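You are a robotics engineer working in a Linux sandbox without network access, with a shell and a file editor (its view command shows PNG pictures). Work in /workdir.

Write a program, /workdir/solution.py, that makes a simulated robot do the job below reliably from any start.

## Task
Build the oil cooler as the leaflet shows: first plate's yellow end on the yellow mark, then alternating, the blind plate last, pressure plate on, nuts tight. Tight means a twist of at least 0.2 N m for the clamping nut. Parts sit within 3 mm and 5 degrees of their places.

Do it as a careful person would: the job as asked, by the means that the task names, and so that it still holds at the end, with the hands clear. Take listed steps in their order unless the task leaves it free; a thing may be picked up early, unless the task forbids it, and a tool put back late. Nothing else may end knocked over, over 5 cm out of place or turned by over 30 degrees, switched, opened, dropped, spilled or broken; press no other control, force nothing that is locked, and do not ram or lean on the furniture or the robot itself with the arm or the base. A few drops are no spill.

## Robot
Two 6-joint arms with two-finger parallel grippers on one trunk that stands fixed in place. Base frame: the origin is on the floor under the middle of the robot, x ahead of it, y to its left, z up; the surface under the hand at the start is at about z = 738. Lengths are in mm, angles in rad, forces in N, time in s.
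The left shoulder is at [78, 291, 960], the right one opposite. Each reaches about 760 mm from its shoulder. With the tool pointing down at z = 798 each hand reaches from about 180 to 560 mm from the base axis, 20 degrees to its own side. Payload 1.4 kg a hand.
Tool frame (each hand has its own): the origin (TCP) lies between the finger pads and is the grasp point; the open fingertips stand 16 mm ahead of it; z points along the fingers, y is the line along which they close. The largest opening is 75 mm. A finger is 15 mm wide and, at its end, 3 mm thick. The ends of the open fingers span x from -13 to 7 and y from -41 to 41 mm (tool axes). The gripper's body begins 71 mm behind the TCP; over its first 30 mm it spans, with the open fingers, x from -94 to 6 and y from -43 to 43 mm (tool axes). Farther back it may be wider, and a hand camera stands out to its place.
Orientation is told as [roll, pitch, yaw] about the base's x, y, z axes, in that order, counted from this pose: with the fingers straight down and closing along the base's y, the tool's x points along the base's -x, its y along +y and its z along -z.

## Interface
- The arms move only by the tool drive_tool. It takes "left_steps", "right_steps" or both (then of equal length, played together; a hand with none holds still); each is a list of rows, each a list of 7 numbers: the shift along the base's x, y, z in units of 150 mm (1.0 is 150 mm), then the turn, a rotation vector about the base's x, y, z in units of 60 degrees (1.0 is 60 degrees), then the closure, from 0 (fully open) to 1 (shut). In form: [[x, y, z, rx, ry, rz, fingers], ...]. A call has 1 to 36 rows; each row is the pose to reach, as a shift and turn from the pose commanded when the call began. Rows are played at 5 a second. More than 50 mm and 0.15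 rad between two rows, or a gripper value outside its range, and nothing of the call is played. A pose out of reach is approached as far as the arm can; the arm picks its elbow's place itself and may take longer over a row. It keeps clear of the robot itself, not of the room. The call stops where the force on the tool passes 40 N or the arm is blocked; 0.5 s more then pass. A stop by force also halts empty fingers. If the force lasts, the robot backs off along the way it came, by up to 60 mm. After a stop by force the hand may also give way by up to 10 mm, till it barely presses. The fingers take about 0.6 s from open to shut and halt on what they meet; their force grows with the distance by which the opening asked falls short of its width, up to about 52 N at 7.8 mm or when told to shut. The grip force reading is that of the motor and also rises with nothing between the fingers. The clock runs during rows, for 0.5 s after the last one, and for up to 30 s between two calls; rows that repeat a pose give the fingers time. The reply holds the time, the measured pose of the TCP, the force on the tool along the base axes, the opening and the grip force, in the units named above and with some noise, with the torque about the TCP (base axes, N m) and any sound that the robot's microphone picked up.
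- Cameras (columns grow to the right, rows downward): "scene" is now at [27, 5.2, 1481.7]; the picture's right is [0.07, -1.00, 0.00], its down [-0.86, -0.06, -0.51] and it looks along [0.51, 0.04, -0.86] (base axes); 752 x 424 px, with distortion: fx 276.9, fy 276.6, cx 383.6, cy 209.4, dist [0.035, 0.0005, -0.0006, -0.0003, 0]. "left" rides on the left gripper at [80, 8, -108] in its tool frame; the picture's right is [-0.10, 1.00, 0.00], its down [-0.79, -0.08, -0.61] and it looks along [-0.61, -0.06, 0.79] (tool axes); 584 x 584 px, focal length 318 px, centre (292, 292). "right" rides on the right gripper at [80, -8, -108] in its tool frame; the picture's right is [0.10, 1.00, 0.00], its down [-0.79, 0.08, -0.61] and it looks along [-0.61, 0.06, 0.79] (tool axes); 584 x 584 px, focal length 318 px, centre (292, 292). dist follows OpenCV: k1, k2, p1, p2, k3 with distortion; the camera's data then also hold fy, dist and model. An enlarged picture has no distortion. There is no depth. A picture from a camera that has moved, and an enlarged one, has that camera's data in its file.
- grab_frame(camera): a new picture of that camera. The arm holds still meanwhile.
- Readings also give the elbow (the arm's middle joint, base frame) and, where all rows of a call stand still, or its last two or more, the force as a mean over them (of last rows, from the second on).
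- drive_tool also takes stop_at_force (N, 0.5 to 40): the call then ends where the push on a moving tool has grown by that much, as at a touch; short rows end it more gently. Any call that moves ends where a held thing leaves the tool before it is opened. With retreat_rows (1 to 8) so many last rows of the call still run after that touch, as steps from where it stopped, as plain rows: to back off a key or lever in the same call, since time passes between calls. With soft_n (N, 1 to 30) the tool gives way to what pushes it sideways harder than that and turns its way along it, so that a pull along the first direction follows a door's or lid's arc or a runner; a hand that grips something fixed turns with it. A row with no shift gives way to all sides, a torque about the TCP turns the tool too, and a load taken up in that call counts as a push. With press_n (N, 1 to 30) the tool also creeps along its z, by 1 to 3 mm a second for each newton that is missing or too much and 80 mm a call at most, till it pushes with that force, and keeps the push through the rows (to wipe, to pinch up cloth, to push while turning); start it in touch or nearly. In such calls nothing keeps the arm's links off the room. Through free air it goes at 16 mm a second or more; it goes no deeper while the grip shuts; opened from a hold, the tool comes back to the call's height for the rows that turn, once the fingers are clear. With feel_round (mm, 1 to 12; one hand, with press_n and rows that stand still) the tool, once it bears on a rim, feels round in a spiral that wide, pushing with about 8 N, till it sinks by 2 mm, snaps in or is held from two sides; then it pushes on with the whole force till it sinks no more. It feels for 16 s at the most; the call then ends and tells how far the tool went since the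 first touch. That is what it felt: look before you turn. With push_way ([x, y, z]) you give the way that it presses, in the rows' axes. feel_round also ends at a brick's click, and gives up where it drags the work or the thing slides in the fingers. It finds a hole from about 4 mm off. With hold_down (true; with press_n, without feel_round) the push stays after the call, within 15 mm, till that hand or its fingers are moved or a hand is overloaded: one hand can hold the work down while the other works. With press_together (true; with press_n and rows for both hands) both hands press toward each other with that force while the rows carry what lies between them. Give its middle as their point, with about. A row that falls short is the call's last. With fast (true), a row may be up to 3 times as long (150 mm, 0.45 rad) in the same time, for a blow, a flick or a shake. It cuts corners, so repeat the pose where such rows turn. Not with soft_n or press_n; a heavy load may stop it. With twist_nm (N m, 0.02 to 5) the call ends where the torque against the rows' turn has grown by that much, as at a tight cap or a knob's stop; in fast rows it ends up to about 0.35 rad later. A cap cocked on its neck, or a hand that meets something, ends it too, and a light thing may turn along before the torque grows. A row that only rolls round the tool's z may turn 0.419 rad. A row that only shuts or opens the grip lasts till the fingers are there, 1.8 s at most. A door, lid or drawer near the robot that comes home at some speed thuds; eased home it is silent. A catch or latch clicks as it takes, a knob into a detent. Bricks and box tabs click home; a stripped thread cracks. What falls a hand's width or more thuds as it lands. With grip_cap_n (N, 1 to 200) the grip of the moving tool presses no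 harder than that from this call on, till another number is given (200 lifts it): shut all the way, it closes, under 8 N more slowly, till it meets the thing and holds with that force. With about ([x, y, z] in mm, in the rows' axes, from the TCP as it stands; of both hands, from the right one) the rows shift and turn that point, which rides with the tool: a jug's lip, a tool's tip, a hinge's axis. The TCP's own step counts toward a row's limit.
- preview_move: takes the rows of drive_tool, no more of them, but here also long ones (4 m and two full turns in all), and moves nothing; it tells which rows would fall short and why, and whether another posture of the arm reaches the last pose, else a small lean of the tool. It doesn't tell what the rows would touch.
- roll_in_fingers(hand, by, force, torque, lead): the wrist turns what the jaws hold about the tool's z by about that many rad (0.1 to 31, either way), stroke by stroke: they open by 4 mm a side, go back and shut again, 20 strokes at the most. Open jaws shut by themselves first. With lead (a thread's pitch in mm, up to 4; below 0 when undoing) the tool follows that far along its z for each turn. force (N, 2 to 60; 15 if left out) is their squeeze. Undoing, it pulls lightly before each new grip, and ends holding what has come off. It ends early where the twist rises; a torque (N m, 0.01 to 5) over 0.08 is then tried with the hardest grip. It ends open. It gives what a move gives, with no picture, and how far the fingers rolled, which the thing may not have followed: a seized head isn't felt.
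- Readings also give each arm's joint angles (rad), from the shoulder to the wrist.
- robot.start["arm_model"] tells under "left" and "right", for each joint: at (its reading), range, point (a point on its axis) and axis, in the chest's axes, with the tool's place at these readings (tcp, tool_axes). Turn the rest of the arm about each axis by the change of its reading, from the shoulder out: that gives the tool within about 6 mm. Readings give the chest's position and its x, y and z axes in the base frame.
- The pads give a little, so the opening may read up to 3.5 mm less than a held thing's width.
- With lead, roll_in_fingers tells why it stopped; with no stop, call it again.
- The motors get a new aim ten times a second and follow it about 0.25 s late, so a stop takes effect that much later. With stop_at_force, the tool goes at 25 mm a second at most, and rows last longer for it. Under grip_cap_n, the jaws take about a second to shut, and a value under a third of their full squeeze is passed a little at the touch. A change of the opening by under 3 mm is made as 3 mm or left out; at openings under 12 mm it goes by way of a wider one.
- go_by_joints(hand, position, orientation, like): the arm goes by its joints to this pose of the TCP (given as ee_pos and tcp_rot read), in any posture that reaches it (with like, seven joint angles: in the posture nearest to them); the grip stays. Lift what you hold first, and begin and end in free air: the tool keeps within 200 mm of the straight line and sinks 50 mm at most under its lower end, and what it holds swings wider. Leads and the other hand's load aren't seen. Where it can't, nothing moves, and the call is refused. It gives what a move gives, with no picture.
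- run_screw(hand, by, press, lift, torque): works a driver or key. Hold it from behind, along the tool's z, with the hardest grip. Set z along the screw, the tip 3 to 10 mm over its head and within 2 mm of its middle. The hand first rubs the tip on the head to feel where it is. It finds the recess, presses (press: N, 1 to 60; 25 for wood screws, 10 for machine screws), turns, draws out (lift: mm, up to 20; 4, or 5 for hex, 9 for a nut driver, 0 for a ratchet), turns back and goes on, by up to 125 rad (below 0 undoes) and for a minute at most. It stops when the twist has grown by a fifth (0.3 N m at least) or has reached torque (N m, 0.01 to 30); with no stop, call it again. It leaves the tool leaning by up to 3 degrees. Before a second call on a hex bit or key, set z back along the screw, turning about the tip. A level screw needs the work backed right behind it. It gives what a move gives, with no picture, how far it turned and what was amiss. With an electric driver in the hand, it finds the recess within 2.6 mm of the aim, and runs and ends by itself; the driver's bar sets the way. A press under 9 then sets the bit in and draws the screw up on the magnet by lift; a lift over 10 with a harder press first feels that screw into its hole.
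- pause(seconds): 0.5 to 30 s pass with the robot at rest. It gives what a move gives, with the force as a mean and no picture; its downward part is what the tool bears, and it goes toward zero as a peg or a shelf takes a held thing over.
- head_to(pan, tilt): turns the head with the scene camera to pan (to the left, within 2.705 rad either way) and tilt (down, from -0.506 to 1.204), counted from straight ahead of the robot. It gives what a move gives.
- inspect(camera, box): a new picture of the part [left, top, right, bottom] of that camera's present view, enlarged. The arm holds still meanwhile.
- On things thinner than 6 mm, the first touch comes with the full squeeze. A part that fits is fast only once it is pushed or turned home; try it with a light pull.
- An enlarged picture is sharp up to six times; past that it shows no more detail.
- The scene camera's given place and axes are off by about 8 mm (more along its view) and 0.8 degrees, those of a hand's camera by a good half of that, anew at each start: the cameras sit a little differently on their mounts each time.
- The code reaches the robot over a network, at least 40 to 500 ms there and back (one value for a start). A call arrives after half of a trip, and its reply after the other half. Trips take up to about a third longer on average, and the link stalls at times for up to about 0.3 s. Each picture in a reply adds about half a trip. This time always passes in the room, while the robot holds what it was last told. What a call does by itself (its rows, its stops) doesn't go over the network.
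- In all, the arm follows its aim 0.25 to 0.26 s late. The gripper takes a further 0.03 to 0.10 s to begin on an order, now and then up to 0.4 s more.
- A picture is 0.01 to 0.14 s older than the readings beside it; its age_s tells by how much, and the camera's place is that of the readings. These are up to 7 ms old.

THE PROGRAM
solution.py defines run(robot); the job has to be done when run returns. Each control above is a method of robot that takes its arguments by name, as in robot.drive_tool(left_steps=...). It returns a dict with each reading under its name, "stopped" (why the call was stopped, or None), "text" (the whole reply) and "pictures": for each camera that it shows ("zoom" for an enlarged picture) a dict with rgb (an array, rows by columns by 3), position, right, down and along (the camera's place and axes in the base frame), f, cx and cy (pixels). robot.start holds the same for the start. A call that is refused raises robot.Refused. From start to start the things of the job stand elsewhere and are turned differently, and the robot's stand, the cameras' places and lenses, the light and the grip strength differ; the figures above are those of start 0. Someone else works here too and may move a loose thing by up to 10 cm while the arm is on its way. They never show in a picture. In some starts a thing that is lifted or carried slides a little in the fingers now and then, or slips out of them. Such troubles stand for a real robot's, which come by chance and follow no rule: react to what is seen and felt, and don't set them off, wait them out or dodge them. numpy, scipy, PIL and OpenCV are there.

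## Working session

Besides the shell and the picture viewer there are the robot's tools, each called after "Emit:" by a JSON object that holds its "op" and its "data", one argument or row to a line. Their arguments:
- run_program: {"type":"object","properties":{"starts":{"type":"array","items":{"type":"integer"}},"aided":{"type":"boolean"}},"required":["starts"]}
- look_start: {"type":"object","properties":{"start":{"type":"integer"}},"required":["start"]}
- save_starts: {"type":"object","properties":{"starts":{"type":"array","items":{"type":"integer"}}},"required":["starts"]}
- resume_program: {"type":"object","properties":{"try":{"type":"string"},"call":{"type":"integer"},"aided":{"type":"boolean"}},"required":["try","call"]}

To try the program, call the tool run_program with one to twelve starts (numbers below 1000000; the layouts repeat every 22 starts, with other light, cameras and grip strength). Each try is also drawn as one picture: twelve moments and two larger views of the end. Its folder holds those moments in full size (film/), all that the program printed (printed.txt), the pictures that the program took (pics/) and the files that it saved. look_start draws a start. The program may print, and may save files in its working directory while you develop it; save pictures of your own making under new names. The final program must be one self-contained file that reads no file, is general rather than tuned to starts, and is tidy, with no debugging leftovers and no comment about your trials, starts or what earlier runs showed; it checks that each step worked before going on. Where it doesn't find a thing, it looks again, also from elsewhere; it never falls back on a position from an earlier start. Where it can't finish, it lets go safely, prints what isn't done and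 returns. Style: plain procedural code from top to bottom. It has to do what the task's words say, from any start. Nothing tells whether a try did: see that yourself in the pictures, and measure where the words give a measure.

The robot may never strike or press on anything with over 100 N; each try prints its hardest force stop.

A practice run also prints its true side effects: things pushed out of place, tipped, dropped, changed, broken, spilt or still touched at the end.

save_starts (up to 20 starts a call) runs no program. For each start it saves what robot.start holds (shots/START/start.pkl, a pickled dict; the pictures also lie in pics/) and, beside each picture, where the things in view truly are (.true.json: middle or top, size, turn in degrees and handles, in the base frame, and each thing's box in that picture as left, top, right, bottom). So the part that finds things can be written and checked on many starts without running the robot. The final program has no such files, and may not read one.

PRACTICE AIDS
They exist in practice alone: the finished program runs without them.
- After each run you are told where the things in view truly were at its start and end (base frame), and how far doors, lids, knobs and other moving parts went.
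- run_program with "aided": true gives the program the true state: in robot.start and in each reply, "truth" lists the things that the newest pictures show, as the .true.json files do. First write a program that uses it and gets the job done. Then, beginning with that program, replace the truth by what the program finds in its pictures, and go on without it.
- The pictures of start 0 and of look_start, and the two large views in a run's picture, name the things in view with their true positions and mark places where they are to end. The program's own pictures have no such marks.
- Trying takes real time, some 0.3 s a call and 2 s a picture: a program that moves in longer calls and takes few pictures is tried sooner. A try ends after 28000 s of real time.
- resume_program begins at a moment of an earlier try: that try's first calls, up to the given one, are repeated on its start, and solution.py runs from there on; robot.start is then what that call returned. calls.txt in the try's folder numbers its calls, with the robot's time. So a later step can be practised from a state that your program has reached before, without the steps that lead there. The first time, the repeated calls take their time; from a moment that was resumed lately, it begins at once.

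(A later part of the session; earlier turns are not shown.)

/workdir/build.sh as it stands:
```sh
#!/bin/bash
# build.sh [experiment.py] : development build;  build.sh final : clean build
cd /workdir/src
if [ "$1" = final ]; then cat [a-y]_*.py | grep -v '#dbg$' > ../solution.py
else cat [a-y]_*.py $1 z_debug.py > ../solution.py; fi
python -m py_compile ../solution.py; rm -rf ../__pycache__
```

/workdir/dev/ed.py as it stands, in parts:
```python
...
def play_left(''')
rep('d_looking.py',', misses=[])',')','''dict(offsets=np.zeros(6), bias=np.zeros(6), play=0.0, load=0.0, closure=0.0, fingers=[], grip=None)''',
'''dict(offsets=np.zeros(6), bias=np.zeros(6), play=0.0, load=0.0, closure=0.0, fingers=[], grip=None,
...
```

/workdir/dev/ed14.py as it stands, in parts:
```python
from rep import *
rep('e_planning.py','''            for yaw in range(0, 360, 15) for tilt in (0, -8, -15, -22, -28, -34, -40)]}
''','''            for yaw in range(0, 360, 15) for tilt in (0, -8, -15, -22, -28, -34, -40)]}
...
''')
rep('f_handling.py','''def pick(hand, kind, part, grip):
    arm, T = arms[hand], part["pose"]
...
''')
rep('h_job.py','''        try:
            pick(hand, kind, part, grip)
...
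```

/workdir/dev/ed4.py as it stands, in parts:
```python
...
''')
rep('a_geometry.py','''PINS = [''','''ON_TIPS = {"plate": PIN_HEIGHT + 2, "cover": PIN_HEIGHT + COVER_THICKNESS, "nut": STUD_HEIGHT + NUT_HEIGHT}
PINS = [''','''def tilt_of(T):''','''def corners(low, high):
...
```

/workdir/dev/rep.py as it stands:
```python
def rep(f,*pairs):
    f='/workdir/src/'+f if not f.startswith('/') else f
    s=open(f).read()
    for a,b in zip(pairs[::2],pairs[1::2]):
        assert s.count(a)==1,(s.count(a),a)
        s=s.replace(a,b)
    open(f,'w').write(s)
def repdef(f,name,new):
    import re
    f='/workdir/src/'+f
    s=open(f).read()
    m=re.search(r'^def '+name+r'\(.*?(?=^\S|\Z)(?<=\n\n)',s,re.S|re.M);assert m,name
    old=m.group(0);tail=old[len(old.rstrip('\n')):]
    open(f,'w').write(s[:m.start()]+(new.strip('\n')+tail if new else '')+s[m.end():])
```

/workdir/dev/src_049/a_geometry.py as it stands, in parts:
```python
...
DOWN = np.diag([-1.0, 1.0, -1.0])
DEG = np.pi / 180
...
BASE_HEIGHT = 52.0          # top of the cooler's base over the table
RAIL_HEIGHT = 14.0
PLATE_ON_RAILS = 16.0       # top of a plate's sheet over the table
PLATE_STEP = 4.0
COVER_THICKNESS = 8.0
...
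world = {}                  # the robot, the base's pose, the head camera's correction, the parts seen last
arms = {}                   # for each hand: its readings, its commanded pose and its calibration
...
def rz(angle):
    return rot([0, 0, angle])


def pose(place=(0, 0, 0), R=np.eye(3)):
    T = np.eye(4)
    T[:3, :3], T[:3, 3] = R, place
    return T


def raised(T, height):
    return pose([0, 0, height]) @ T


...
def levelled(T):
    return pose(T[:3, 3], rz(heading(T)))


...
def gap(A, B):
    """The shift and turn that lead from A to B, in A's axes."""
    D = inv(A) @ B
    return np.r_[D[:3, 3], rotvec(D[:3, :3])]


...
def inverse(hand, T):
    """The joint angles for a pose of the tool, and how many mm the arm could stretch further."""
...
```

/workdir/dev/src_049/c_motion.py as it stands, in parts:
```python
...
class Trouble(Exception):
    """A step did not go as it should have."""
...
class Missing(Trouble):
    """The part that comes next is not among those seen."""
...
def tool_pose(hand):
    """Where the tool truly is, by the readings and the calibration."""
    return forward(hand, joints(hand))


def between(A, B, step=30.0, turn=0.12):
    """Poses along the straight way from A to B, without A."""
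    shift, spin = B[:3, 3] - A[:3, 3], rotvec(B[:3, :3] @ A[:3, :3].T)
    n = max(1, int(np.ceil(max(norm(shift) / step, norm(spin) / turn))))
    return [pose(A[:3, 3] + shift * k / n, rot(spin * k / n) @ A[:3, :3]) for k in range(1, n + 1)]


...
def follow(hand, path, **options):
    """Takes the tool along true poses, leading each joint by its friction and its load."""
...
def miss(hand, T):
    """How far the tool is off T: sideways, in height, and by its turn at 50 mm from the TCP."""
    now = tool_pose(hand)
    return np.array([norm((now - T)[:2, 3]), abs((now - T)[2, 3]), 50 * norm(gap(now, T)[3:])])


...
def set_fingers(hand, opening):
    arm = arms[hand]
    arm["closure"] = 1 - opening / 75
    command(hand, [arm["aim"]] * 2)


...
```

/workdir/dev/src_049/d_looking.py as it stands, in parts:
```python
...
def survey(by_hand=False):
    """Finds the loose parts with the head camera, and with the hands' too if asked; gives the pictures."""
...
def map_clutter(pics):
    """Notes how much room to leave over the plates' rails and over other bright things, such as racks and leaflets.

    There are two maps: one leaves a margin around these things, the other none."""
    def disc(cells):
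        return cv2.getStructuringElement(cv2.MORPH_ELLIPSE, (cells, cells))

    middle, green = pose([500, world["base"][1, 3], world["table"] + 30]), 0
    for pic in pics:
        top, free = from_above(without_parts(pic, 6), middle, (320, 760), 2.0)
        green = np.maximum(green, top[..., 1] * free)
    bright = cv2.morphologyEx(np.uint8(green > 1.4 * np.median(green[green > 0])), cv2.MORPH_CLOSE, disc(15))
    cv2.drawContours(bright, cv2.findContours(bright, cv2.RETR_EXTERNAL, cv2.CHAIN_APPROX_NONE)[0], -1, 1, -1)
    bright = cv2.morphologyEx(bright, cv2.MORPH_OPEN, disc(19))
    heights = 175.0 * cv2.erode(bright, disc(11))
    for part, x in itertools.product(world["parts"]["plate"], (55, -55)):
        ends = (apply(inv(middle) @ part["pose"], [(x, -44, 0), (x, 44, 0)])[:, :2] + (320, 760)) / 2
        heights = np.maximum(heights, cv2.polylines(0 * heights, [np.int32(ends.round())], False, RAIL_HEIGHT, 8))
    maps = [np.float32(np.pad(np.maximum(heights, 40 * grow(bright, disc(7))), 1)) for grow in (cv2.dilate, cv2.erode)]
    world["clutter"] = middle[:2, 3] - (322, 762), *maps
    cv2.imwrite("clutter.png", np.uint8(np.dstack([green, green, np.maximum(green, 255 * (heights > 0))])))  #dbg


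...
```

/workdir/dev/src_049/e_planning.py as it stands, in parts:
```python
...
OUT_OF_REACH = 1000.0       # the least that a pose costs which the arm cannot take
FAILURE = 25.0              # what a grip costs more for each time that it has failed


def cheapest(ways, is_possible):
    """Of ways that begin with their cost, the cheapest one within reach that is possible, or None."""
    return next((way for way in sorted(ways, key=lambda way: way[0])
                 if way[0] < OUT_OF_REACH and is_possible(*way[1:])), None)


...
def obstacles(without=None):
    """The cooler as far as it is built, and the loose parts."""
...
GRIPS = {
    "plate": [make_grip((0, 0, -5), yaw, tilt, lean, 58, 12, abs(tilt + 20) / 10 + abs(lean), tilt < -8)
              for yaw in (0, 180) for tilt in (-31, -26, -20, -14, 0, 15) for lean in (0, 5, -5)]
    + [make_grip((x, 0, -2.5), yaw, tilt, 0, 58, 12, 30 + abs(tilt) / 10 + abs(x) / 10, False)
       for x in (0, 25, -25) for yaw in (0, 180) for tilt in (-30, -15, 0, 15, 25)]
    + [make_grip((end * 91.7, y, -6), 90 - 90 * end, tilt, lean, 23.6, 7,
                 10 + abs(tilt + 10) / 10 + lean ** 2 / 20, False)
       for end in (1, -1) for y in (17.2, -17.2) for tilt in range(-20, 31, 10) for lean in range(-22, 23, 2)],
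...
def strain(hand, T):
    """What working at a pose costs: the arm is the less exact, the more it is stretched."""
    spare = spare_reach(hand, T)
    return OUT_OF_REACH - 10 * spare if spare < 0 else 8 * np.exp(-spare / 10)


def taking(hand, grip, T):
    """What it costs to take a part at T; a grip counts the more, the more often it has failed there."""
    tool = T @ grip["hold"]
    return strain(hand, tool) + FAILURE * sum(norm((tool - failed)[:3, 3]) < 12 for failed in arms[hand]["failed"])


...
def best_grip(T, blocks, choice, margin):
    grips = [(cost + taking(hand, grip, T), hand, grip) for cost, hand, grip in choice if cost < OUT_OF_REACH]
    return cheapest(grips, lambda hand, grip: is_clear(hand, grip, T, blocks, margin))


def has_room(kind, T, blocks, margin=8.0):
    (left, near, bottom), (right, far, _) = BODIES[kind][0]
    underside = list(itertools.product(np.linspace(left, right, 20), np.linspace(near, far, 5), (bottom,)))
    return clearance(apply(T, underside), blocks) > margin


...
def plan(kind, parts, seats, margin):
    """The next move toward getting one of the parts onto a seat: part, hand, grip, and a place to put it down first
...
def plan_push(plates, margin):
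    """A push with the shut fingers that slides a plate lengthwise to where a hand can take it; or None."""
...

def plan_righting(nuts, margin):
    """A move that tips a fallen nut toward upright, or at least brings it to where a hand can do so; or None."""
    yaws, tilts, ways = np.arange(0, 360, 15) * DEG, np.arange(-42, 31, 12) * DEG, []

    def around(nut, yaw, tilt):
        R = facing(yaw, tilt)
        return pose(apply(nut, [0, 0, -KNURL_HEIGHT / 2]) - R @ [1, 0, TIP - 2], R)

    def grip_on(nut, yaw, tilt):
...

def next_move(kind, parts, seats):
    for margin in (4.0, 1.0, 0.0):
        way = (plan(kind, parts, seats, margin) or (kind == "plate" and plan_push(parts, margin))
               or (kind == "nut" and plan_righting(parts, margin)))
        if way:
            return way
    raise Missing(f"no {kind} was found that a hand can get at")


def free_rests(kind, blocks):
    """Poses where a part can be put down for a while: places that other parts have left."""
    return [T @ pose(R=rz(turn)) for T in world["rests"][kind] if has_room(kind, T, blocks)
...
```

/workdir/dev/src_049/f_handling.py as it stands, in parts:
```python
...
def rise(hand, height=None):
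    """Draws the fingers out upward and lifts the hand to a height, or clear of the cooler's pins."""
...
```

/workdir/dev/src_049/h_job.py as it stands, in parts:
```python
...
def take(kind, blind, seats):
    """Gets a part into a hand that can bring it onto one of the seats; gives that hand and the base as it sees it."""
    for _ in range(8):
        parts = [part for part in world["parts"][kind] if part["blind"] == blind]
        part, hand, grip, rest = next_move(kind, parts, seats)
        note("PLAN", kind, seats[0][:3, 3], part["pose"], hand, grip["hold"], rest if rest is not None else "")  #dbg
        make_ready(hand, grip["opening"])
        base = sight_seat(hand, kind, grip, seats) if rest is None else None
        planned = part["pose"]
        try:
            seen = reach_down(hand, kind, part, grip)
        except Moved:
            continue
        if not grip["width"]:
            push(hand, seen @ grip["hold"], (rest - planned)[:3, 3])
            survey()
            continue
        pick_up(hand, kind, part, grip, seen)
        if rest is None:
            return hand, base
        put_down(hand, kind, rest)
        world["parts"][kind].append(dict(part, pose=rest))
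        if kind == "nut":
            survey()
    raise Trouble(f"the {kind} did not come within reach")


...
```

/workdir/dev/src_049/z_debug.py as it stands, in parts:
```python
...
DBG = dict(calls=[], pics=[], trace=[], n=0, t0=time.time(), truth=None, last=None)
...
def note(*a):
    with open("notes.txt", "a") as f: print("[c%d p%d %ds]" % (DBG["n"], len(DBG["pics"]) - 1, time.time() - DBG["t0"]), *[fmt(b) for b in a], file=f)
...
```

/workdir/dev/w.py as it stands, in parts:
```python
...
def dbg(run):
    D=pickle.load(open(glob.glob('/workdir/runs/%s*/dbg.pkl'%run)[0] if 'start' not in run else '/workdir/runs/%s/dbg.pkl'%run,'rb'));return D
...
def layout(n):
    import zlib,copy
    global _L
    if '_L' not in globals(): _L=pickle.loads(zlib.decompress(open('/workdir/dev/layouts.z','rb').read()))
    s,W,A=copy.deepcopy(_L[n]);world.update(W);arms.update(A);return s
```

```bash
cd /workdir; cat > dev/e21.py <<'E'

def run(robot):
    def show(tag, r):
        p = robot.grab_frame(camera="left"); s = robot.inspect(camera="scene", box=[290, 130, 432, 210])
        T = {t["name"] + str(t["size"]): t for x in (p, s) for t in x.get("truth") or [] if "blind" in t["name"] or ("rest" in t["name"] and max(t["size"]) < 200)}
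        note(tag, r["left_ee_pos"], r["left_tcp_rot"], r["left_gripper_width"], r["left_grasp_force"], r["left_ft_force"], r["left_torque"], r["stopped"], [(t["name"], t["centre"], t["yaw"], t["tilt"]) for t in T.values()])
    show("lower", robot.drive_tool(left_steps=[[0, 0, -2.5 / 150, 0, 0, 0, 1 - 30.6 / 75]] * 2))
    show("shut", robot.drive_tool(left_steps=[[0, 0, 0, 0, 0, 0, 1]] * 2))
    show("lift", robot.drive_tool(left_steps=[[0, 0, k * 7 / 150, 0, 0, 0, 1] for k in (1, 2, 3)]))
    show("wait", robot.pause(seconds=10))
E
./build.sh ../dev/e21.py
```

```text
(no output)
```

Emit:
{"op": "resume_program", "data": {
  "try": "049_start502",
  "call": 383,
  "aided": true
}}

```text
start 502: the program ran to its end; ended at 619 s after 12 calls; force stops 0; side effects: pc plate is still touched; picture: runs/051_start502/film.png
truly, at the start (base frame, mm): channel plate middle [398.0, 329.0, 763.0], turned -89.0 degrees; channel plate middle [486.0, 331.0, 763.0], turned -89.0 degrees; channel plate middle [574.0, 333.0, 763.0], turned -89.0 degrees; channel plate middle [662.0, 335.0, 763.0], turned -89.0 degrees; channel plate middle [372.0, -127.0, 763.0], turned -99.0 degrees; channel plate middle [459.0, -140.0, 763.0], turned -99.0 degrees; channel plate middle [546.0, -153.0, 763.0], turned -99.0 degrees; channel plate middle [633.0, -166.0, 763.0], turned -99.0 degrees; blind plate middle [657.0, 114.0, 763.0], turned -98.0 degrees; pressure plate middle [411.0, 101.0, 764.0], turned -87.0 degrees; clamping nut middle [383.0, 485.0, 755.0], turned -74.0 degrees; clamping nut middle [516.0, 467.0, 755.0], turned 13.0 degrees; clamping nut middle [385.0, -294.0, 755.0], turned -126.0 degrees; clamping nut middle [533.0, -303.0, 755.0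], turned -110.0 degrees; drive shaft middle [458.0, -435.0, 833.0], turned -93.0 degrees; distance tube middle [461.0, -377.0, 829.0], turned -93.0 degrees
truly, at the end (base frame, mm): channel plate middle [541.0, 98.0, 805.0], turned 87.0 degrees; channel plate middle [541.0, 100.0, 801.0], turned -93.0 degrees; channel plate middle [541.0, 98.0, 813.0], turned 87.0 degrees; channel plate middle [541.0, 99.0, 829.0], turned 87.0 degrees; channel plate middle [542.0, 99.0, 809.0], turned -93.0 degrees; channel plate middle [541.0, 98.0, 817.0], turned -93.0 degrees; channel plate middle [540.0, 98.0, 821.0], turned 87.0 degrees; channel plate middle [541.0, 99.0, 825.0], turned -93.0 degrees; blind plate middle [627.0, 130.0, 833.0], turned -118.0 degrees; pressure plate middle [411.0, 101.0, 764.0], turned -87.0 degrees; clamping nut middle [385.0, -294.0, 755.0], turned -126.0 degrees; clamping nut middle [533.0, -303.0, 755.0], turned -110.0 degrees; plate rest middle [529.0, 333.0, 754.0], turned -88.0 degrees; cooler leaflet middle [827.0, 109.0, 880.0], turned -91.0 degrees; plate rest middle [647.0, 12.0, 754.0], turned -83.0 degrees; filter candle middle [423.0, -573.0, 818.0], turned -93.0 degrees
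```

```bash
cd /workdir; cat runs/051_start502/notes.txt; ls runs/051_start502/pics | grep png | tr '\n' ' '; cmp solution.py dev/final_049.py
```

```text
[c3 p1 2s] lower (646.50, 207.10, 769.00) (-0.33, 0.17, 1.36) 30.90 0.10 (-5.40, 0.70, 3.10) (0.01, 0.01, 0.00) None ((blind plate, (652.00, 114.00, 763.00), -102.00, 0), (plate rest, (657.00, 114.00, 754.00), -97.00, 0))
[c6 p3 5s] shut (647.60, 207.00, 768.80) (-0.33, 0.17, 1.36) 22.10 50.50 (-4.60, 0.40, 1.30) (0.01, -0.03, 0.01) None ((blind plate, (653.00, 114.00, 763.00), -99.00, 0), (plate rest, (656.00, 114.00, 754.00), -97.00, 0))
[c9 p5 9s] lift (644.40, 207.30, 778.90) (-0.31, 0.17, 1.36) 21.80 50.80 (6.70, 1.40, -1.30) (-0.02, 0.02, -0.04) None ((blind plate, (653.00, 115.00, 767.00), -98.00, 4), (plate rest, (656.00, 114.00, 754.00), -97.00, 0))
[c12 p7 20s] wait (651.70, 208.10, 790.50) (-0.34, 0.17, 1.36) 2.90 51.10 (1.80, 0.40, 1.20) (0.03, -0.03, 0.01) None ((blind plate, (627.00, 130.00, 833.00), -118.00, 69), (plate rest, (647.00, 12.00, 754.00), -83.00, 0))
[c12 p7 20s] END 618.00
431_left.png 432_zoom.png 434_left.png 435_zoom.png 437_left.png 438_zoom.png 440_left.png 441_zoom.png solution.py dev/final_049.py differ: byte 29386, line 631
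```

```bash
cd /workdir; sed -i 's/-2.5 \/ 150/-6.5 \/ 150/' dev/e21.py; ./build.sh ../dev/e21.py
```

```text
(no output)
```

Emit:
{"op": "resume_program", "data": {
  "try": "049_start502",
  "call": 383,
  "aided": true
}}

```text
start 502: the program ran to its end; ended at 619 s after 12 calls; force stops 0; side effects: pc plate is still touched; picture: runs/052_start502/film.png
truly, at the start (base frame, mm): channel plate middle [398.0, 329.0, 763.0], turned -89.0 degrees; channel plate middle [486.0, 331.0, 763.0], turned -89.0 degrees; channel plate middle [574.0, 333.0, 763.0], turned -89.0 degrees; channel plate middle [662.0, 335.0, 763.0], turned -89.0 degrees; channel plate middle [372.0, -127.0, 763.0], turned -99.0 degrees; channel plate middle [459.0, -140.0, 763.0], turned -99.0 degrees; channel plate middle [546.0, -153.0, 763.0], turned -99.0 degrees; channel plate middle [633.0, -166.0, 763.0], turned -99.0 degrees; blind plate middle [657.0, 114.0, 763.0], turned -98.0 degrees; pressure plate middle [411.0, 101.0, 764.0], turned -87.0 degrees; clamping nut middle [383.0, 485.0, 755.0], turned -74.0 degrees; clamping nut middle [516.0, 467.0, 755.0], turned 13.0 degrees; clamping nut middle [385.0, -294.0, 755.0], turned -126.0 degrees; clamping nut middle [533.0, -303.0, 755.0], turned -110.0 degrees; drive shaft middle [458.0, -435.0, 833.0], turned -93.0 degrees; distance tube middle [461.0, -377.0, 829.0], turned -93.0 degrees
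truly, at the end (base frame, mm): channel plate middle [541.0, 98.0, 805.0], turned 87.0 degrees; channel plate middle [541.0, 100.0, 801.0], turned -93.0 degrees; channel plate middle [541.0, 98.0, 813.0], turned 87.0 degrees; channel plate middle [541.0, 99.0, 829.0], turned 87.0 degrees; channel plate middle [542.0, 99.0, 809.0], turned -93.0 degrees; channel plate middle [541.0, 98.0, 817.0], turned -93.0 degrees; channel plate middle [540.0, 98.0, 821.0], turned 87.0 degrees; channel plate middle [541.0, 99.0, 825.0], turned -93.0 degrees; blind plate middle [650.0, 115.0, 765.0], turned -99.0 degrees; pressure plate middle [411.0, 101.0, 764.0], turned -87.0 degrees; clamping nut middle [385.0, -294.0, 755.0], turned -126.0 degrees; clamping nut middle [533.0, -303.0, 755.0], turned -110.0 degrees; plate rest middle [656.0, 114.0, 754.0], turned -97.0 degrees; plate rest middle [529.0, 333.0, 754.0], turned -88.0 degrees; cooler leaflet middle [827.0, 109.0, 880.0], turned -91.0 degrees; filter candle middle [423.0, -573.0, 818.0], turned -93.0 degrees
```

```bash
cd /workdir; cat runs/052_start502/notes.txt
```

```text
[c3 p1 3s] lower (646.50, 207.10, 768.80) (-0.33, 0.17, 1.36) 31.00 0.30 (-4.80, 0.80, 3.90) (0.03, 0.03, 0.02) None ((blind plate, (652.00, 114.00, 763.00), -102.00, 0), (plate rest, (657.00, 114.00, 754.00), -97.00, 0))
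[c6 p3 7s] shut (648.00, 206.80, 768.30) (-0.33, 0.17, 1.36) 21.90 51.30 (-5.00, 0.20, 1.90) (-0.05, -0.06, -0.03) None ((blind plate, (654.00, 114.00, 764.00), -99.00, 1), (plate rest, (656.00, 114.00, 754.00), -97.00, 0))
[c9 p5 11s] lift (642.90, 207.80, 772.50) (-0.30, 0.17, 1.36) 21.90 51.00 (-3.30, 0.00, -0.30) (-0.03, -0.03, 0.01) None ((blind plate, (649.00, 115.00, 766.00), -99.00, 2), (plate rest, (656.00, 114.00, 754.00), -97.00, 0))
[c12 p7 25s] wait (642.90, 207.80, 772.50) (-0.30, 0.17, 1.36) 21.90 51.80 (-3.90, -0.50, 0.30) (-0.02, -0.03, 0.02) None ((blind plate, (650.00, 115.00, 764.00), -99.00, 3), (plate rest, (656.00, 114.00, 754.00), -97.00, 0))
[c12 p7 25s] END 618.00
```

```bash
cd /workdir/dev; python - <<'E'
from w import *
for r in ('050_start502','051_start502','052_start502'):
    D=dbg(r)
    for n,k,c in D['calls']:
        if 'left_ee_pos' in c and n in('drive_tool','pause'):
            T=pose(c['left_ee_pos'],Rotation.from_euler('xyz',c['left_tcp_rot']).as_matrix()@DOWN)
            print(r[:3],n,c['left_ee_pos'],c['left_joint angles'],np.round(inverse('left',T)[1],1),c['text'].split('\n')[0][:200])
E
```

```text
050 drive_tool [647.7, 207.2, 769.3] [0.023, 1.361, 0.0, 0.557, 0.929, 1.349, 1.442] 6.4 time_s: 603.0
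050 drive_tool [649.4, 206.6, 785.8] [0.024, 1.363, 0.0, 0.49, 0.993, 1.349, 1.447] 3.8 time_s: 605.4
051 drive_tool [646.5, 207.1, 769.0] [0.023, 1.356, 0.0, 0.569, 0.923, 1.349, 1.442] 7.3 time_s: 602.0
051 drive_tool [647.6, 207.0, 768.8] [0.023, 1.361, 0.0, 0.559, 0.927, 1.349, 1.442] 6.4 time_s: 604.2
051 drive_tool [644.4, 207.3, 778.9] [0.024, 1.36, 0.0, 0.515, 0.99, 1.353, 1.443] 4.8 time_s: 606.4
051 pause [651.7, 208.1, 790.5] [0.023, 1.346, 0.0, 0.51, 0.977, 1.353, 1.45] 4.6 time_s: 618.0
052 drive_tool [646.5, 207.1, 768.8] [0.023, 1.356, 0.0, 0.569, 0.923, 1.349, 1.442] 7.3 time_s: 602.0
052 drive_tool [648.0, 206.8, 768.3] [0.023, 1.363, 0.0, 0.559, 0.923, 1.347, 1.442] 6.3 time_s: 604.2
052 drive_tool [642.9, 207.8, 772.5] [0.024, 1.363, 0.0, 0.532, 0.976, 1.354, 1.442] 5.3 time_s: 606.4
052 pause [642.9, 207.8, 772.5] [0.024, 1.363, 0.0, 0.532, 0.976, 1.354, 1.442] 5.3 time_s: 618.0
```

```bash
cd /workdir; python - <<'E'
s=open('dev/e21.py').read()
head=s[:s.index('    show("lower"')]
open('dev/e22.py','w').write(head+'''    show("half", robot.drive_tool(left_steps=[[0, 0, 0, 0, 0, 0, 1 - 24.5 / 75]] * 2))
    show("lower", robot.drive_tool(left_steps=[[0, 0, -4 / 150, 0, 0, 0, 1 - 24.5 / 75]] * 2))
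    show("shut", robot.drive_tool(left_steps=[[0, 0, 0, 0, 0, 0, 1]] * 2))
    show("lift", robot.drive_tool(left_steps=[[-k * 1.5 / 150, 0, k * 7 / 150, 0, 0, 0, 1] for k in (1, 2, 3, 4, 5)]))
    show("wait", robot.pause(seconds=3))
    show("wait", robot.pause(seconds=10))
''')
open('dev/e23.py','w').write(head+'''    show("shut", robot.drive_tool(left_steps=[[0, 0, 0, 0, 0, 0, 1]] * 2, grip_cap_n=25))
    show("lift", robot.drive_tool(left_steps=[[-k * 1.5 / 150, 0, k * 7 / 150, 0, 0, 0, 1] for k in (1, 2, 3, 4, 5)]))
    show("wait", robot.pause(seconds=3))
    show("wait", robot.pause(seconds=10))
''')
E
./build.sh ../dev/e22.py
```

```text
(no output)
```

Emit:
{"op": "resume_program", "data": {
  "try": "049_start502",
  "call": 383,
  "aided": true
}}

```text
start 502: the program ran to its end; ended at 626 s after 18 calls; force stops 0; side effects: pc plate is still touched; picture: runs/053_start502/film.png
truly, at the start (base frame, mm): channel plate middle [398.0, 329.0, 763.0], turned -89.0 degrees; channel plate middle [486.0, 331.0, 763.0], turned -89.0 degrees; channel plate middle [574.0, 333.0, 763.0], turned -89.0 degrees; channel plate middle [662.0, 335.0, 763.0], turned -89.0 degrees; channel plate middle [372.0, -127.0, 763.0], turned -99.0 degrees; channel plate middle [459.0, -140.0, 763.0], turned -99.0 degrees; channel plate middle [546.0, -153.0, 763.0], turned -99.0 degrees; channel plate middle [633.0, -166.0, 763.0], turned -99.0 degrees; blind plate middle [657.0, 114.0, 763.0], turned -98.0 degrees; pressure plate middle [411.0, 101.0, 764.0], turned -87.0 degrees; clamping nut middle [383.0, 485.0, 755.0], turned -74.0 degrees; clamping nut middle [516.0, 467.0, 755.0], turned 13.0 degrees; clamping nut middle [385.0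, -294.0, 755.0], turned -126.0 degrees; clamping nut middle [533.0, -303.0, 755.0], turned -110.0 degrees; drive shaft middle [458.0, -435.0, 833.0], turned -93.0 degrees; distance tube middle [461.0, -377.0, 829.0], turned -93.0 degrees
truly, at the end (base frame, mm): channel plate middle [541.0, 98.0, 805.0], turned 87.0 degrees; channel plate middle [541.0, 100.0, 801.0], turned -93.0 degrees; channel plate middle [541.0, 98.0, 813.0], turned 87.0 degrees; channel plate middle [541.0, 99.0, 829.0], turned 87.0 degrees; channel plate middle [542.0, 99.0, 809.0], turned -93.0 degrees; channel plate middle [541.0, 98.0, 817.0], turned -93.0 degrees; channel plate middle [540.0, 98.0, 821.0], turned 87.0 degrees; channel plate middle [541.0, 99.0, 825.0], turned -93.0 degrees; blind plate middle [612.0, 125.0, 829.0], turned -115.0 degrees; pressure plate middle [411.0, 101.0, 764.0], turned -87.0 degrees; clamping nut middle [516.0, 467.0, 755.0], turned 13.0 degrees; clamping nut middle [385.0, -294.0, 755.0], turned -126.0 degrees; clamping nut middle [533.0, -303.0, 755.0], turned -110.0 degrees; plate rest middle [529.0, 333.0, 754.0], turned -88.0 degrees; cooler leaflet middle [827.0, 109.0, 880.0], turned -91.0 degrees; plate rest middle [624.0, -41.0, 754.0], turned -104.0 degrees
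```

```bash
cd /workdir; cat runs/053_start502/notes.txt
```

```text
[c3 p1 2s] half (647.10, 207.30, 768.40) (-0.32, 0.17, 1.36) 25.00 0.10 (-4.70, 0.60, 0.90) (0.01, 0.02, -0.04) None ((blind plate, (652.00, 114.00, 763.00), -100.00, 0), (plate rest, (656.00, 114.00, 754.00), -97.00, 0))
[c6 p3 4s] lower (647.10, 207.20, 768.30) (-0.32, 0.17, 1.36) 25.00 0.80 (-5.20, 0.40, 2.50) (0.02, -0.05, 0.01) None ((blind plate, (652.00, 114.00, 763.00), -100.00, 0), (plate rest, (656.00, 114.00, 754.00), -97.00, 0))
[c9 p5 7s] shut (647.80, 206.90, 768.10) (-0.33, 0.17, 1.36) 22.10 51.70 (-4.80, -0.10, 1.90) (0.02, -0.01, -0.02) None ((blind plate, (653.00, 114.00, 764.00), -99.00, 1), (plate rest, (656.00, 114.00, 754.00), -97.00, 0))
[c12 p7 11s] lift (634.60, 207.30, 780.60) (-0.29, 0.18, 1.36) 21.90 51.10 (5.90, 0.50, -1.30) (0.04, 0.01, -0.04) None ((blind plate, (638.00, 114.00, 777.00), -99.00, 2), (plate rest, (656.00, 114.00, 754.00), -97.00, 0))
[c15 p9 16s] wait (634.60, 207.30, 780.70) (-0.29, 0.18, 1.36) 21.90 50.70 (5.00, 0.50, -1.70) (-0.03, 0.00, -0.01) None ((blind plate, (639.00, 114.00, 776.00), -99.00, 3), (plate rest, (656.00, 114.00, 754.00), -97.00, 0))
[c18 p11 29s] wait (637.20, 207.40, 788.50) (-0.31, 0.17, 1.36) 2.90 51.50 (1.70, 0.50, -1.00) (-0.01, -0.10, 0.03) None ((blind plate, (612.00, 125.00, 829.00), -115.00, 70), (plate rest, (624.00, -41.00, 754.00), -104.00, 0))
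[c18 p11 29s] END 625.30
```

```bash
cd /workdir; ./build.sh ../dev/e23.py
```

```text
(no output)
```

Emit:
{"op": "resume_program", "data": {
  "try": "049_start502",
  "call": 383,
  "aided": true
}}

```text
start 502: the program ran to its end; ended at 622 s after 12 calls; force stops 0; side effects: pc plate is still touched; picture: runs/054_start502/film.png
truly, at the start (base frame, mm): channel plate middle [398.0, 329.0, 763.0], turned -89.0 degrees; channel plate middle [486.0, 331.0, 763.0], turned -89.0 degrees; channel plate middle [574.0, 333.0, 763.0], turned -89.0 degrees; channel plate middle [662.0, 335.0, 763.0], turned -89.0 degrees; channel plate middle [372.0, -127.0, 763.0], turned -99.0 degrees; channel plate middle [459.0, -140.0, 763.0], turned -99.0 degrees; channel plate middle [546.0, -153.0, 763.0], turned -99.0 degrees; channel plate middle [633.0, -166.0, 763.0], turned -99.0 degrees; blind plate middle [657.0, 114.0, 763.0], turned -98.0 degrees; pressure plate middle [411.0, 101.0, 764.0], turned -87.0 degrees; clamping nut middle [383.0, 485.0, 755.0], turned -74.0 degrees; clamping nut middle [516.0, 467.0, 755.0], turned 13.0 degrees; clamping nut middle [385.0, -294.0, 755.0], turned -126.0 degrees; clamping nut middle [533.0, -303.0, 755.0], turned -110.0 degrees; drive shaft middle [458.0, -435.0, 833.0], turned -93.0 degrees; distance tube middle [461.0, -377.0, 829.0], turned -93.0 degrees
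truly, at the end (base frame, mm): channel plate middle [541.0, 98.0, 805.0], turned 87.0 degrees; channel plate middle [541.0, 100.0, 801.0], turned -93.0 degrees; channel plate middle [541.0, 98.0, 813.0], turned 87.0 degrees; channel plate middle [541.0, 99.0, 829.0], turned 87.0 degrees; channel plate middle [542.0, 99.0, 809.0], turned -93.0 degrees; channel plate middle [541.0, 98.0, 817.0], turned -93.0 degrees; channel plate middle [540.0, 98.0, 821.0], turned 87.0 degrees; channel plate middle [541.0, 99.0, 825.0], turned -93.0 degrees; blind plate middle [643.0, 115.0, 771.0], turned -97.0 degrees; pressure plate middle [411.0, 101.0, 764.0], turned -87.0 degrees; clamping nut middle [385.0, -294.0, 755.0], turned -126.0 degrees; clamping nut middle [533.0, -303.0, 755.0], turned -110.0 degrees; plate rest middle [656.0, 114.0, 754.0], turned -97.0 degrees; plate rest middle [529.0, 333.0, 754.0], turned -88.0 degrees; cooler leaflet middle [827.0, 109.0, 880.0], turned -91.0 degrees; filter candle middle [423.0, -573.0, 818.0], turned -93.0 degrees
```

```bash
cd /workdir; cat runs/054_start502/notes.txt; cp dev/final_049.py solution.py
```

```text
[c3 p1 3s] shut (647.60, 207.40, 769.00) (-0.32, 0.17, 1.36) 22.20 22.80 (-5.00, 0.30, 0.70) (0.04, -0.03, -0.02) None ((blind plate, (653.00, 114.00, 763.00), -99.00, 0), (plate rest, (656.00, 114.00, 754.00), -97.00, 0))
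[c6 p3 8s] lift (636.10, 207.50, 784.60) (-0.29, 0.18, 1.36) 22.10 22.00 (8.40, -0.20, -0.90) (0.01, 0.04, -0.03) None ((blind plate, (643.00, 115.00, 770.00), -97.00, 7), (plate rest, (656.00, 114.00, 754.00), -97.00, 0))
[c9 p5 14s] wait (636.10, 207.50, 784.30) (-0.29, 0.18, 1.36) 22.10 22.10 (5.00, 0.30, -0.80) (0.04, -0.03, -0.04) None ((blind plate, (643.00, 115.00, 771.00), -97.00, 7), (plate rest, (656.00, 114.00, 754.00), -97.00, 0))
[c12 p7 27s] wait (636.10, 207.50, 784.30) (-0.29, 0.18, 1.36) 22.10 21.90 (5.60, 0.30, -0.50) (0.04, 0.00, -0.03) None ((blind plate, (643.00, 115.00, 771.00), -97.00, 7), (plate rest, (656.00, 114.00, 754.00), -97.00, 0))
[c12 p7 27s] END 621.50
```

```bash
cd /workdir/dev; python - <<'E'
from rep import *
rep('e_planning.py',
'''FAILURE = 25.0              # what a grip costs more for each time that it has failed
''','''FAILURE = 25.0              # what a grip costs more for each time that it has failed
STEADY_LEAN = 16            # degrees; a plate's ear may creep out of fingers that lean more
''',
'''def plan_righting(nuts, margin):''','''def plan_pull(plate, hand, grip, margin):
    """A pull with this grip on an ear that turns a plate on its rails, so that less lean will do to lift it; or None."""
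    T, blocks, end = plate["pose"], obstacles(plate), np.sign(grip["hold"][0, 3])
    choice = [(other["cost"], hand, other) for other in GRIPS["plate"] if other["lean"] < STEADY_LEAN]
    far_rail, ways = levelled(T) @ pose([-end * RAIL_PLACE, 0, 0]), []
    for out, turn in itertools.product((0, 10, 20), (-8, -6, -4, 4, 6, 8)):
        rest = far_rail @ pose([end * out, 0, 0], rz(turn * DEG)) @ inv(far_rail) @ T
        if has_room("plate", rest, blocks) and (way := best_grip(rest, blocks, choice, margin + 2)):
            cost = way[0] + strain(hand, rest @ grip["hold"]) + out / 5 + abs(turn) / 2
            ways.append((cost, plate, hand, dict(grip, slides=True), rest))
    way = cheapest(ways, functools.partial(can_move, margin=margin))
    return way and way[1:]


def plan_righting(nuts, margin):''')
rep('a_geometry.py','''RAIL_HEIGHT = 14.0
''','''RAIL_HEIGHT = 14.0
RAIL_PLACE = 55.0           # of the two rails that a loose plate lies across, from its middle
''')
rep('d_looking.py','(55, -55)','(RAIL_PLACE, -RAIL_PLACE)')
E
cat > t61.py <<'E'
from w import *
import zlib
L=pickle.loads(zlib.decompress(open('/workdir/dev/layouts.z','rb').read()))
print(L.keys() if isinstance(L,dict) else len(L))
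E
python t61.py; ls /workdir/runs/04[78]*/state_9.pkl | wc -l; ls /workdir/shots; df -h /workdir | tail -1; nproc
```

```text
dict_keys([11, 16, 14, 10, 9, 5, 2, 0, 19, 18, 17, 15, 13, 12, 8, 7, 6, 4, 3, 1])
24
0
1
10
11
12
13
14
15
16
17
18
19
2
201
3
308
309
310
311
312
313
314
315
316
317
318
319
320
321
322
323
324
325
326
327
330
331
332
333
334
335
336
337
338
339
340
341
342
343
344
345
346
347
348
349
352
353
354
355
356
357
358
359
360
361
362
363
364
365
366
367
368
369
370
4
5
6
7
8
9
/dev/vda        252G   21G   61G  25% /
2
```

```bash
cd /workdir/dev; cat > t61.py <<'E'
from w import *
import json
def lean(g): return np.degrees(np.arcsin(g['hold'][2,1]))
def tilt(g): return Rotation.from_matrix(g['hold'][:3,:3]).as_euler('xyz')[1]/DEG
for n in map(int,sys.argv[1:]):
    layout(n)
    for a in arms.values(): a['failed']=[]
    P=world['parts']['plate']
    if 'rests' not in world: world['rests']={}
    world['rests']['plate']=[raised(levelled(p['pose']),world['table']+16-p['pose'][2,3]) for p in P]
    far=[p for p in P if p['blind']]+[max([p for p in P if not p['blind'] and s*(p['pose']-world['base'])[1,3]>0],key=lambda p:p['pose'][0,3]) for s in (1,-1)]
    world['top']=('plate',pose([0,0,30]))
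    for p in far:
        world['parts']['plate']=list(far)
        way=next_move('plate',[p],[pose([0,0,34])])
        if way[2]['lean']>=16:
            t=time.time();pull=plan_pull(*way[:3],4) or plan_pull(*way[:3],1)
            s='%2d %s %s lean %d tilt %d'%(n,'B' if p['blind'] else 'c',p['pose'][:2,3].round(),way[2]['lean'],round(tilt(way[2])))
            if pull:
                T=p['pose'];p['pose']=pull[3];w2=next_move('plate',[p],[pose([0,0,34])]);p['pose']=T
                s+=' -> %s lean %d tilt %d'%((gap(T,pull[3])*[1,1,1,57,57,57])[[0,1,5]].round(),w2[2]['lean'],round(tilt(w2[2])))
            print(s,'%.1fs'%(time.time()-t),flush=True)
E
(python t61.py 0 1 2 3 4 5 6 7 8 9 > o1.txt 2>&1 &  python t61.py 10 11 12 13 14 15 16 17 18 19 > o2.txt 2>&1; wait); cat o1.txt o2.txt
```

```text
 1 B [650. -28.] lean 18 tilt 10 0.4s
 1 c [669. 245.] lean 18 tilt 19 -> [-1.  8.  8.] lean 14 tilt 10 0.9s
 2 c [ 651. -109.] lean 18 tilt 10 -> [ 1.  8. -8.] lean 14 tilt 0 1.0s
 5 B [656.  43.] lean 18 tilt 0 -> [9. 8. 8.] lean 10 tilt 0 1.3s
 6 B [646.  69.] lean 18 tilt 0 -> [-0.  4.  4.] lean 14 tilt -10 1.3s
 7 B [657.  39.] lean 20 tilt 0 -> [9. 8. 8.] lean 12 tilt -10 1.2s
 7 c [ 681. -225.] lean 18 tilt 19 -> [ 1.  8. -8.] lean 14 tilt 10 0.7s
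 9 c [ 656. -188.] lean 16 tilt 10 -> [ 1.  8. -8.] lean 10 tilt 0 0.9s
14 B [626.  98.] lean 16 tilt 10 -> [-0.  4.  4.] lean 12 tilt 0 1.6s
18 B [655. 113.] lean 24 tilt 0 -> [9. 8. 8.] lean 18 tilt -10 1.2s
18 c [661. 334.] lean 16 tilt 19 0.6s
19 B [646. 138.] lean 16 tilt 10 -> [-0.  4.  4.] lean 14 tilt 10 0.8s
19 c [669. 344.] lean 16 tilt 19 -> [ 1.  8. -8.] lean 14 tilt 19 1.0s
```

```bash
cd /workdir/dev; python - <<'E'
from rep import *
rep('e_planning.py','if other["lean"] < STEADY_LEAN]','if other["lean"] <= STEADY_LEAN]',
'itertools.product((0, 10, 20), (-8, -6, -4, 4, 6, 8))','itertools.product((0, 12, 24), range(-12, 13, 3))',
'out / 5 + abs(turn) / 2','out / 10 + abs(turn) / 3',
'10 + abs(tilt + 10) / 10 + lean ** 2 / 20, False)','10 + abs(tilt + 10) / 10 + lean ** 2 / 20 + 8 * (abs(lean) > STEADY_LEAN), False)')
E
sed -i "s/round(tilt(w2\[2\])))/round(tilt(w2[2])))+' spare %.0f'%spare_reach(w2[1],pull[3]@w2[2]['hold'])/" t61.py
(python t61.py 0 1 2 3 4 5 6 7 8 9 > o1.txt 2>&1 &  python t61.py 10 11 12 13 14 15 16 17 18 19 > o2.txt 2>&1; wait); cat o1.txt o2.txt
```

```text
 1 B [650. -28.] lean 18 tilt 10 0.7s
 1 c [669. 245.] lean 16 tilt 19 -> [-1. 11. 12.] lean 12 tilt 10 spare 11 1.3s
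 2 c [ 651. -109.] lean 18 tilt 10 -> [  1.  11. -12.] lean 10 tilt -10 spare 11 1.3s
 5 B [656.  43.] lean 16 tilt 0 -> [-0.  3.  3.] lean 16 tilt 0 spare 10 1.5s
 6 B [646.  69.] lean 18 tilt 0 -> [12.  3.  3.] lean 16 tilt 0 spare 9 1.5s
 7 B [657.  39.] lean 20 tilt 0 -> [11.  9.  9.] lean 12 tilt -10 spare 9 2.1s
 7 c [ 681. -225.] lean 18 tilt 19 -> [  1.  11. -12.] lean 12 tilt 0 spare 6 1.2s
 9 c [ 656. -188.] lean 16 tilt 10 -> [  1.  11. -12.] lean 6 tilt -10 spare 14 1.5s
14 B [626.  98.] lean 16 tilt 10 -> [-0.  3.  3.] lean 12 tilt 0 spare 8 1.7s
18 B [655. 113.] lean 24 tilt 0 -> [11. 11. 12.] lean 12 tilt -10 spare 15 2.7s
18 c [661. 334.] lean 16 tilt 19 -> [0. 0. 0.] lean 16 tilt 19 spare 7 1.2s
19 B [646. 138.] lean 16 tilt 10 -> [-0.  3.  3.] lean 14 tilt 10 spare 9 1.0s
19 c [669. 344.] lean 16 tilt 19 -> [  1.  11. -12.] lean 10 tilt 10 spare 14 1.3s
```

```bash
cd /workdir/dev; python - <<'E'
from rep import *
repdef('e_planning.py','plan_pull','''
def plan_pull(plate, hand, grip, margin):
    """A pull by this grip on an ear, which turns a plate on its rails so that less lean will do; or None."""
    T, blocks, end = plate["pose"], obstacles(plate), np.sign(grip["hold"][0, 3])
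    choice = [(other["cost"], hand, other) for other in GRIPS["plate"] if other["lean"] < STEADY_LEAN]
    far_rail, ways = levelled(T) @ pose([-end * RAIL_PLACE, 0, 0]), []
    for out, turn in itertools.product((0, 12, 24), (4, -4, 8, -8, 12, -12)):
        rest = far_rail @ pose([end * out, 0, 0], rz(turn * DEG)) @ inv(far_rail) @ T
        if has_room("plate", rest, blocks) and (way := best_grip(rest, blocks, choice, margin + 2)):
            cost = way[0] + taking(hand, grip, T) + strain(hand, rest @ grip["hold"]) + out / 10 + abs(turn) / 3
            ways.append((cost, plate, hand, dict(grip, pulls=True), rest))
    way = cheapest([way for way in ways if way[0] < 3 * FAILURE], functools.partial(can_move, margin=margin))
    return way and way[1:]
''')
repdef('e_planning.py','next_move','''
def next_move(kind, parts, seats):
    for margin in (4.0, 1.0, 0.0):
        way = plan(kind, parts, seats, margin)
        if way and way[2]["lean"] > STEADY_LEAN:
            way = plan_pull(*way[:3], margin) or plan_pull(*way[:3], 0.0) or way
        way = way or (kind == "plate" and plan_push(parts, margin)) or (kind == "nut" and plan_righting(parts, margin))
        if way:
            return way
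    raise Missing(f"no {kind} was found that a hand can get at")
''')
repdef('f_handling.py','push','''
def push(hand, start, goal):
    """Takes the tool to the goal in short steps, and stops where that meets resistance."""
    for T in between(start, goal, 8):
        follow(hand, [T])
        note("push", miss(hand, T))  #dbg
        if miss(hand, T)[0] > 8:
            break


def pull(hand, plate, grip, goal):
    """Draws a plate along its rails by an ear, with a squeeze that is too light to tip it over."""
    set_fingers(hand, grip["width"] - 3.5)
    note("pull", arms[hand]["opening"], DBG["last"][hand + "_grasp_force"])  #dbg
    if abs(arms[hand]["opening"] - grip["width"]) > 2:
        raise Trouble("the fingers did not close on the plate")
    push(hand, tool_pose(hand), raised(goal, 3) @ grip["hold"])
    set_fingers(hand, grip["opening"])
    rise(hand, goal[2, 3] + 45)
    plate["pose"] = goal
''')
rep('h_job.py','''            push(hand, seen @ grip["hold"], (rest - planned)[:3, 3])
            survey()
            continue
''','''            push(hand, seen @ grip["hold"], rest @ inv(planned) @ seen @ grip["hold"])
            survey()
            continue
        if grip.get("pulls"):
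            pull(hand, part, grip, rest @ inv(planned) @ seen)
            continue
''')
E
cd ..; ./build.sh; awk 'length>120' src/[a-y]*.py | grep -v '#dbg'
```

```text
(no output)
```

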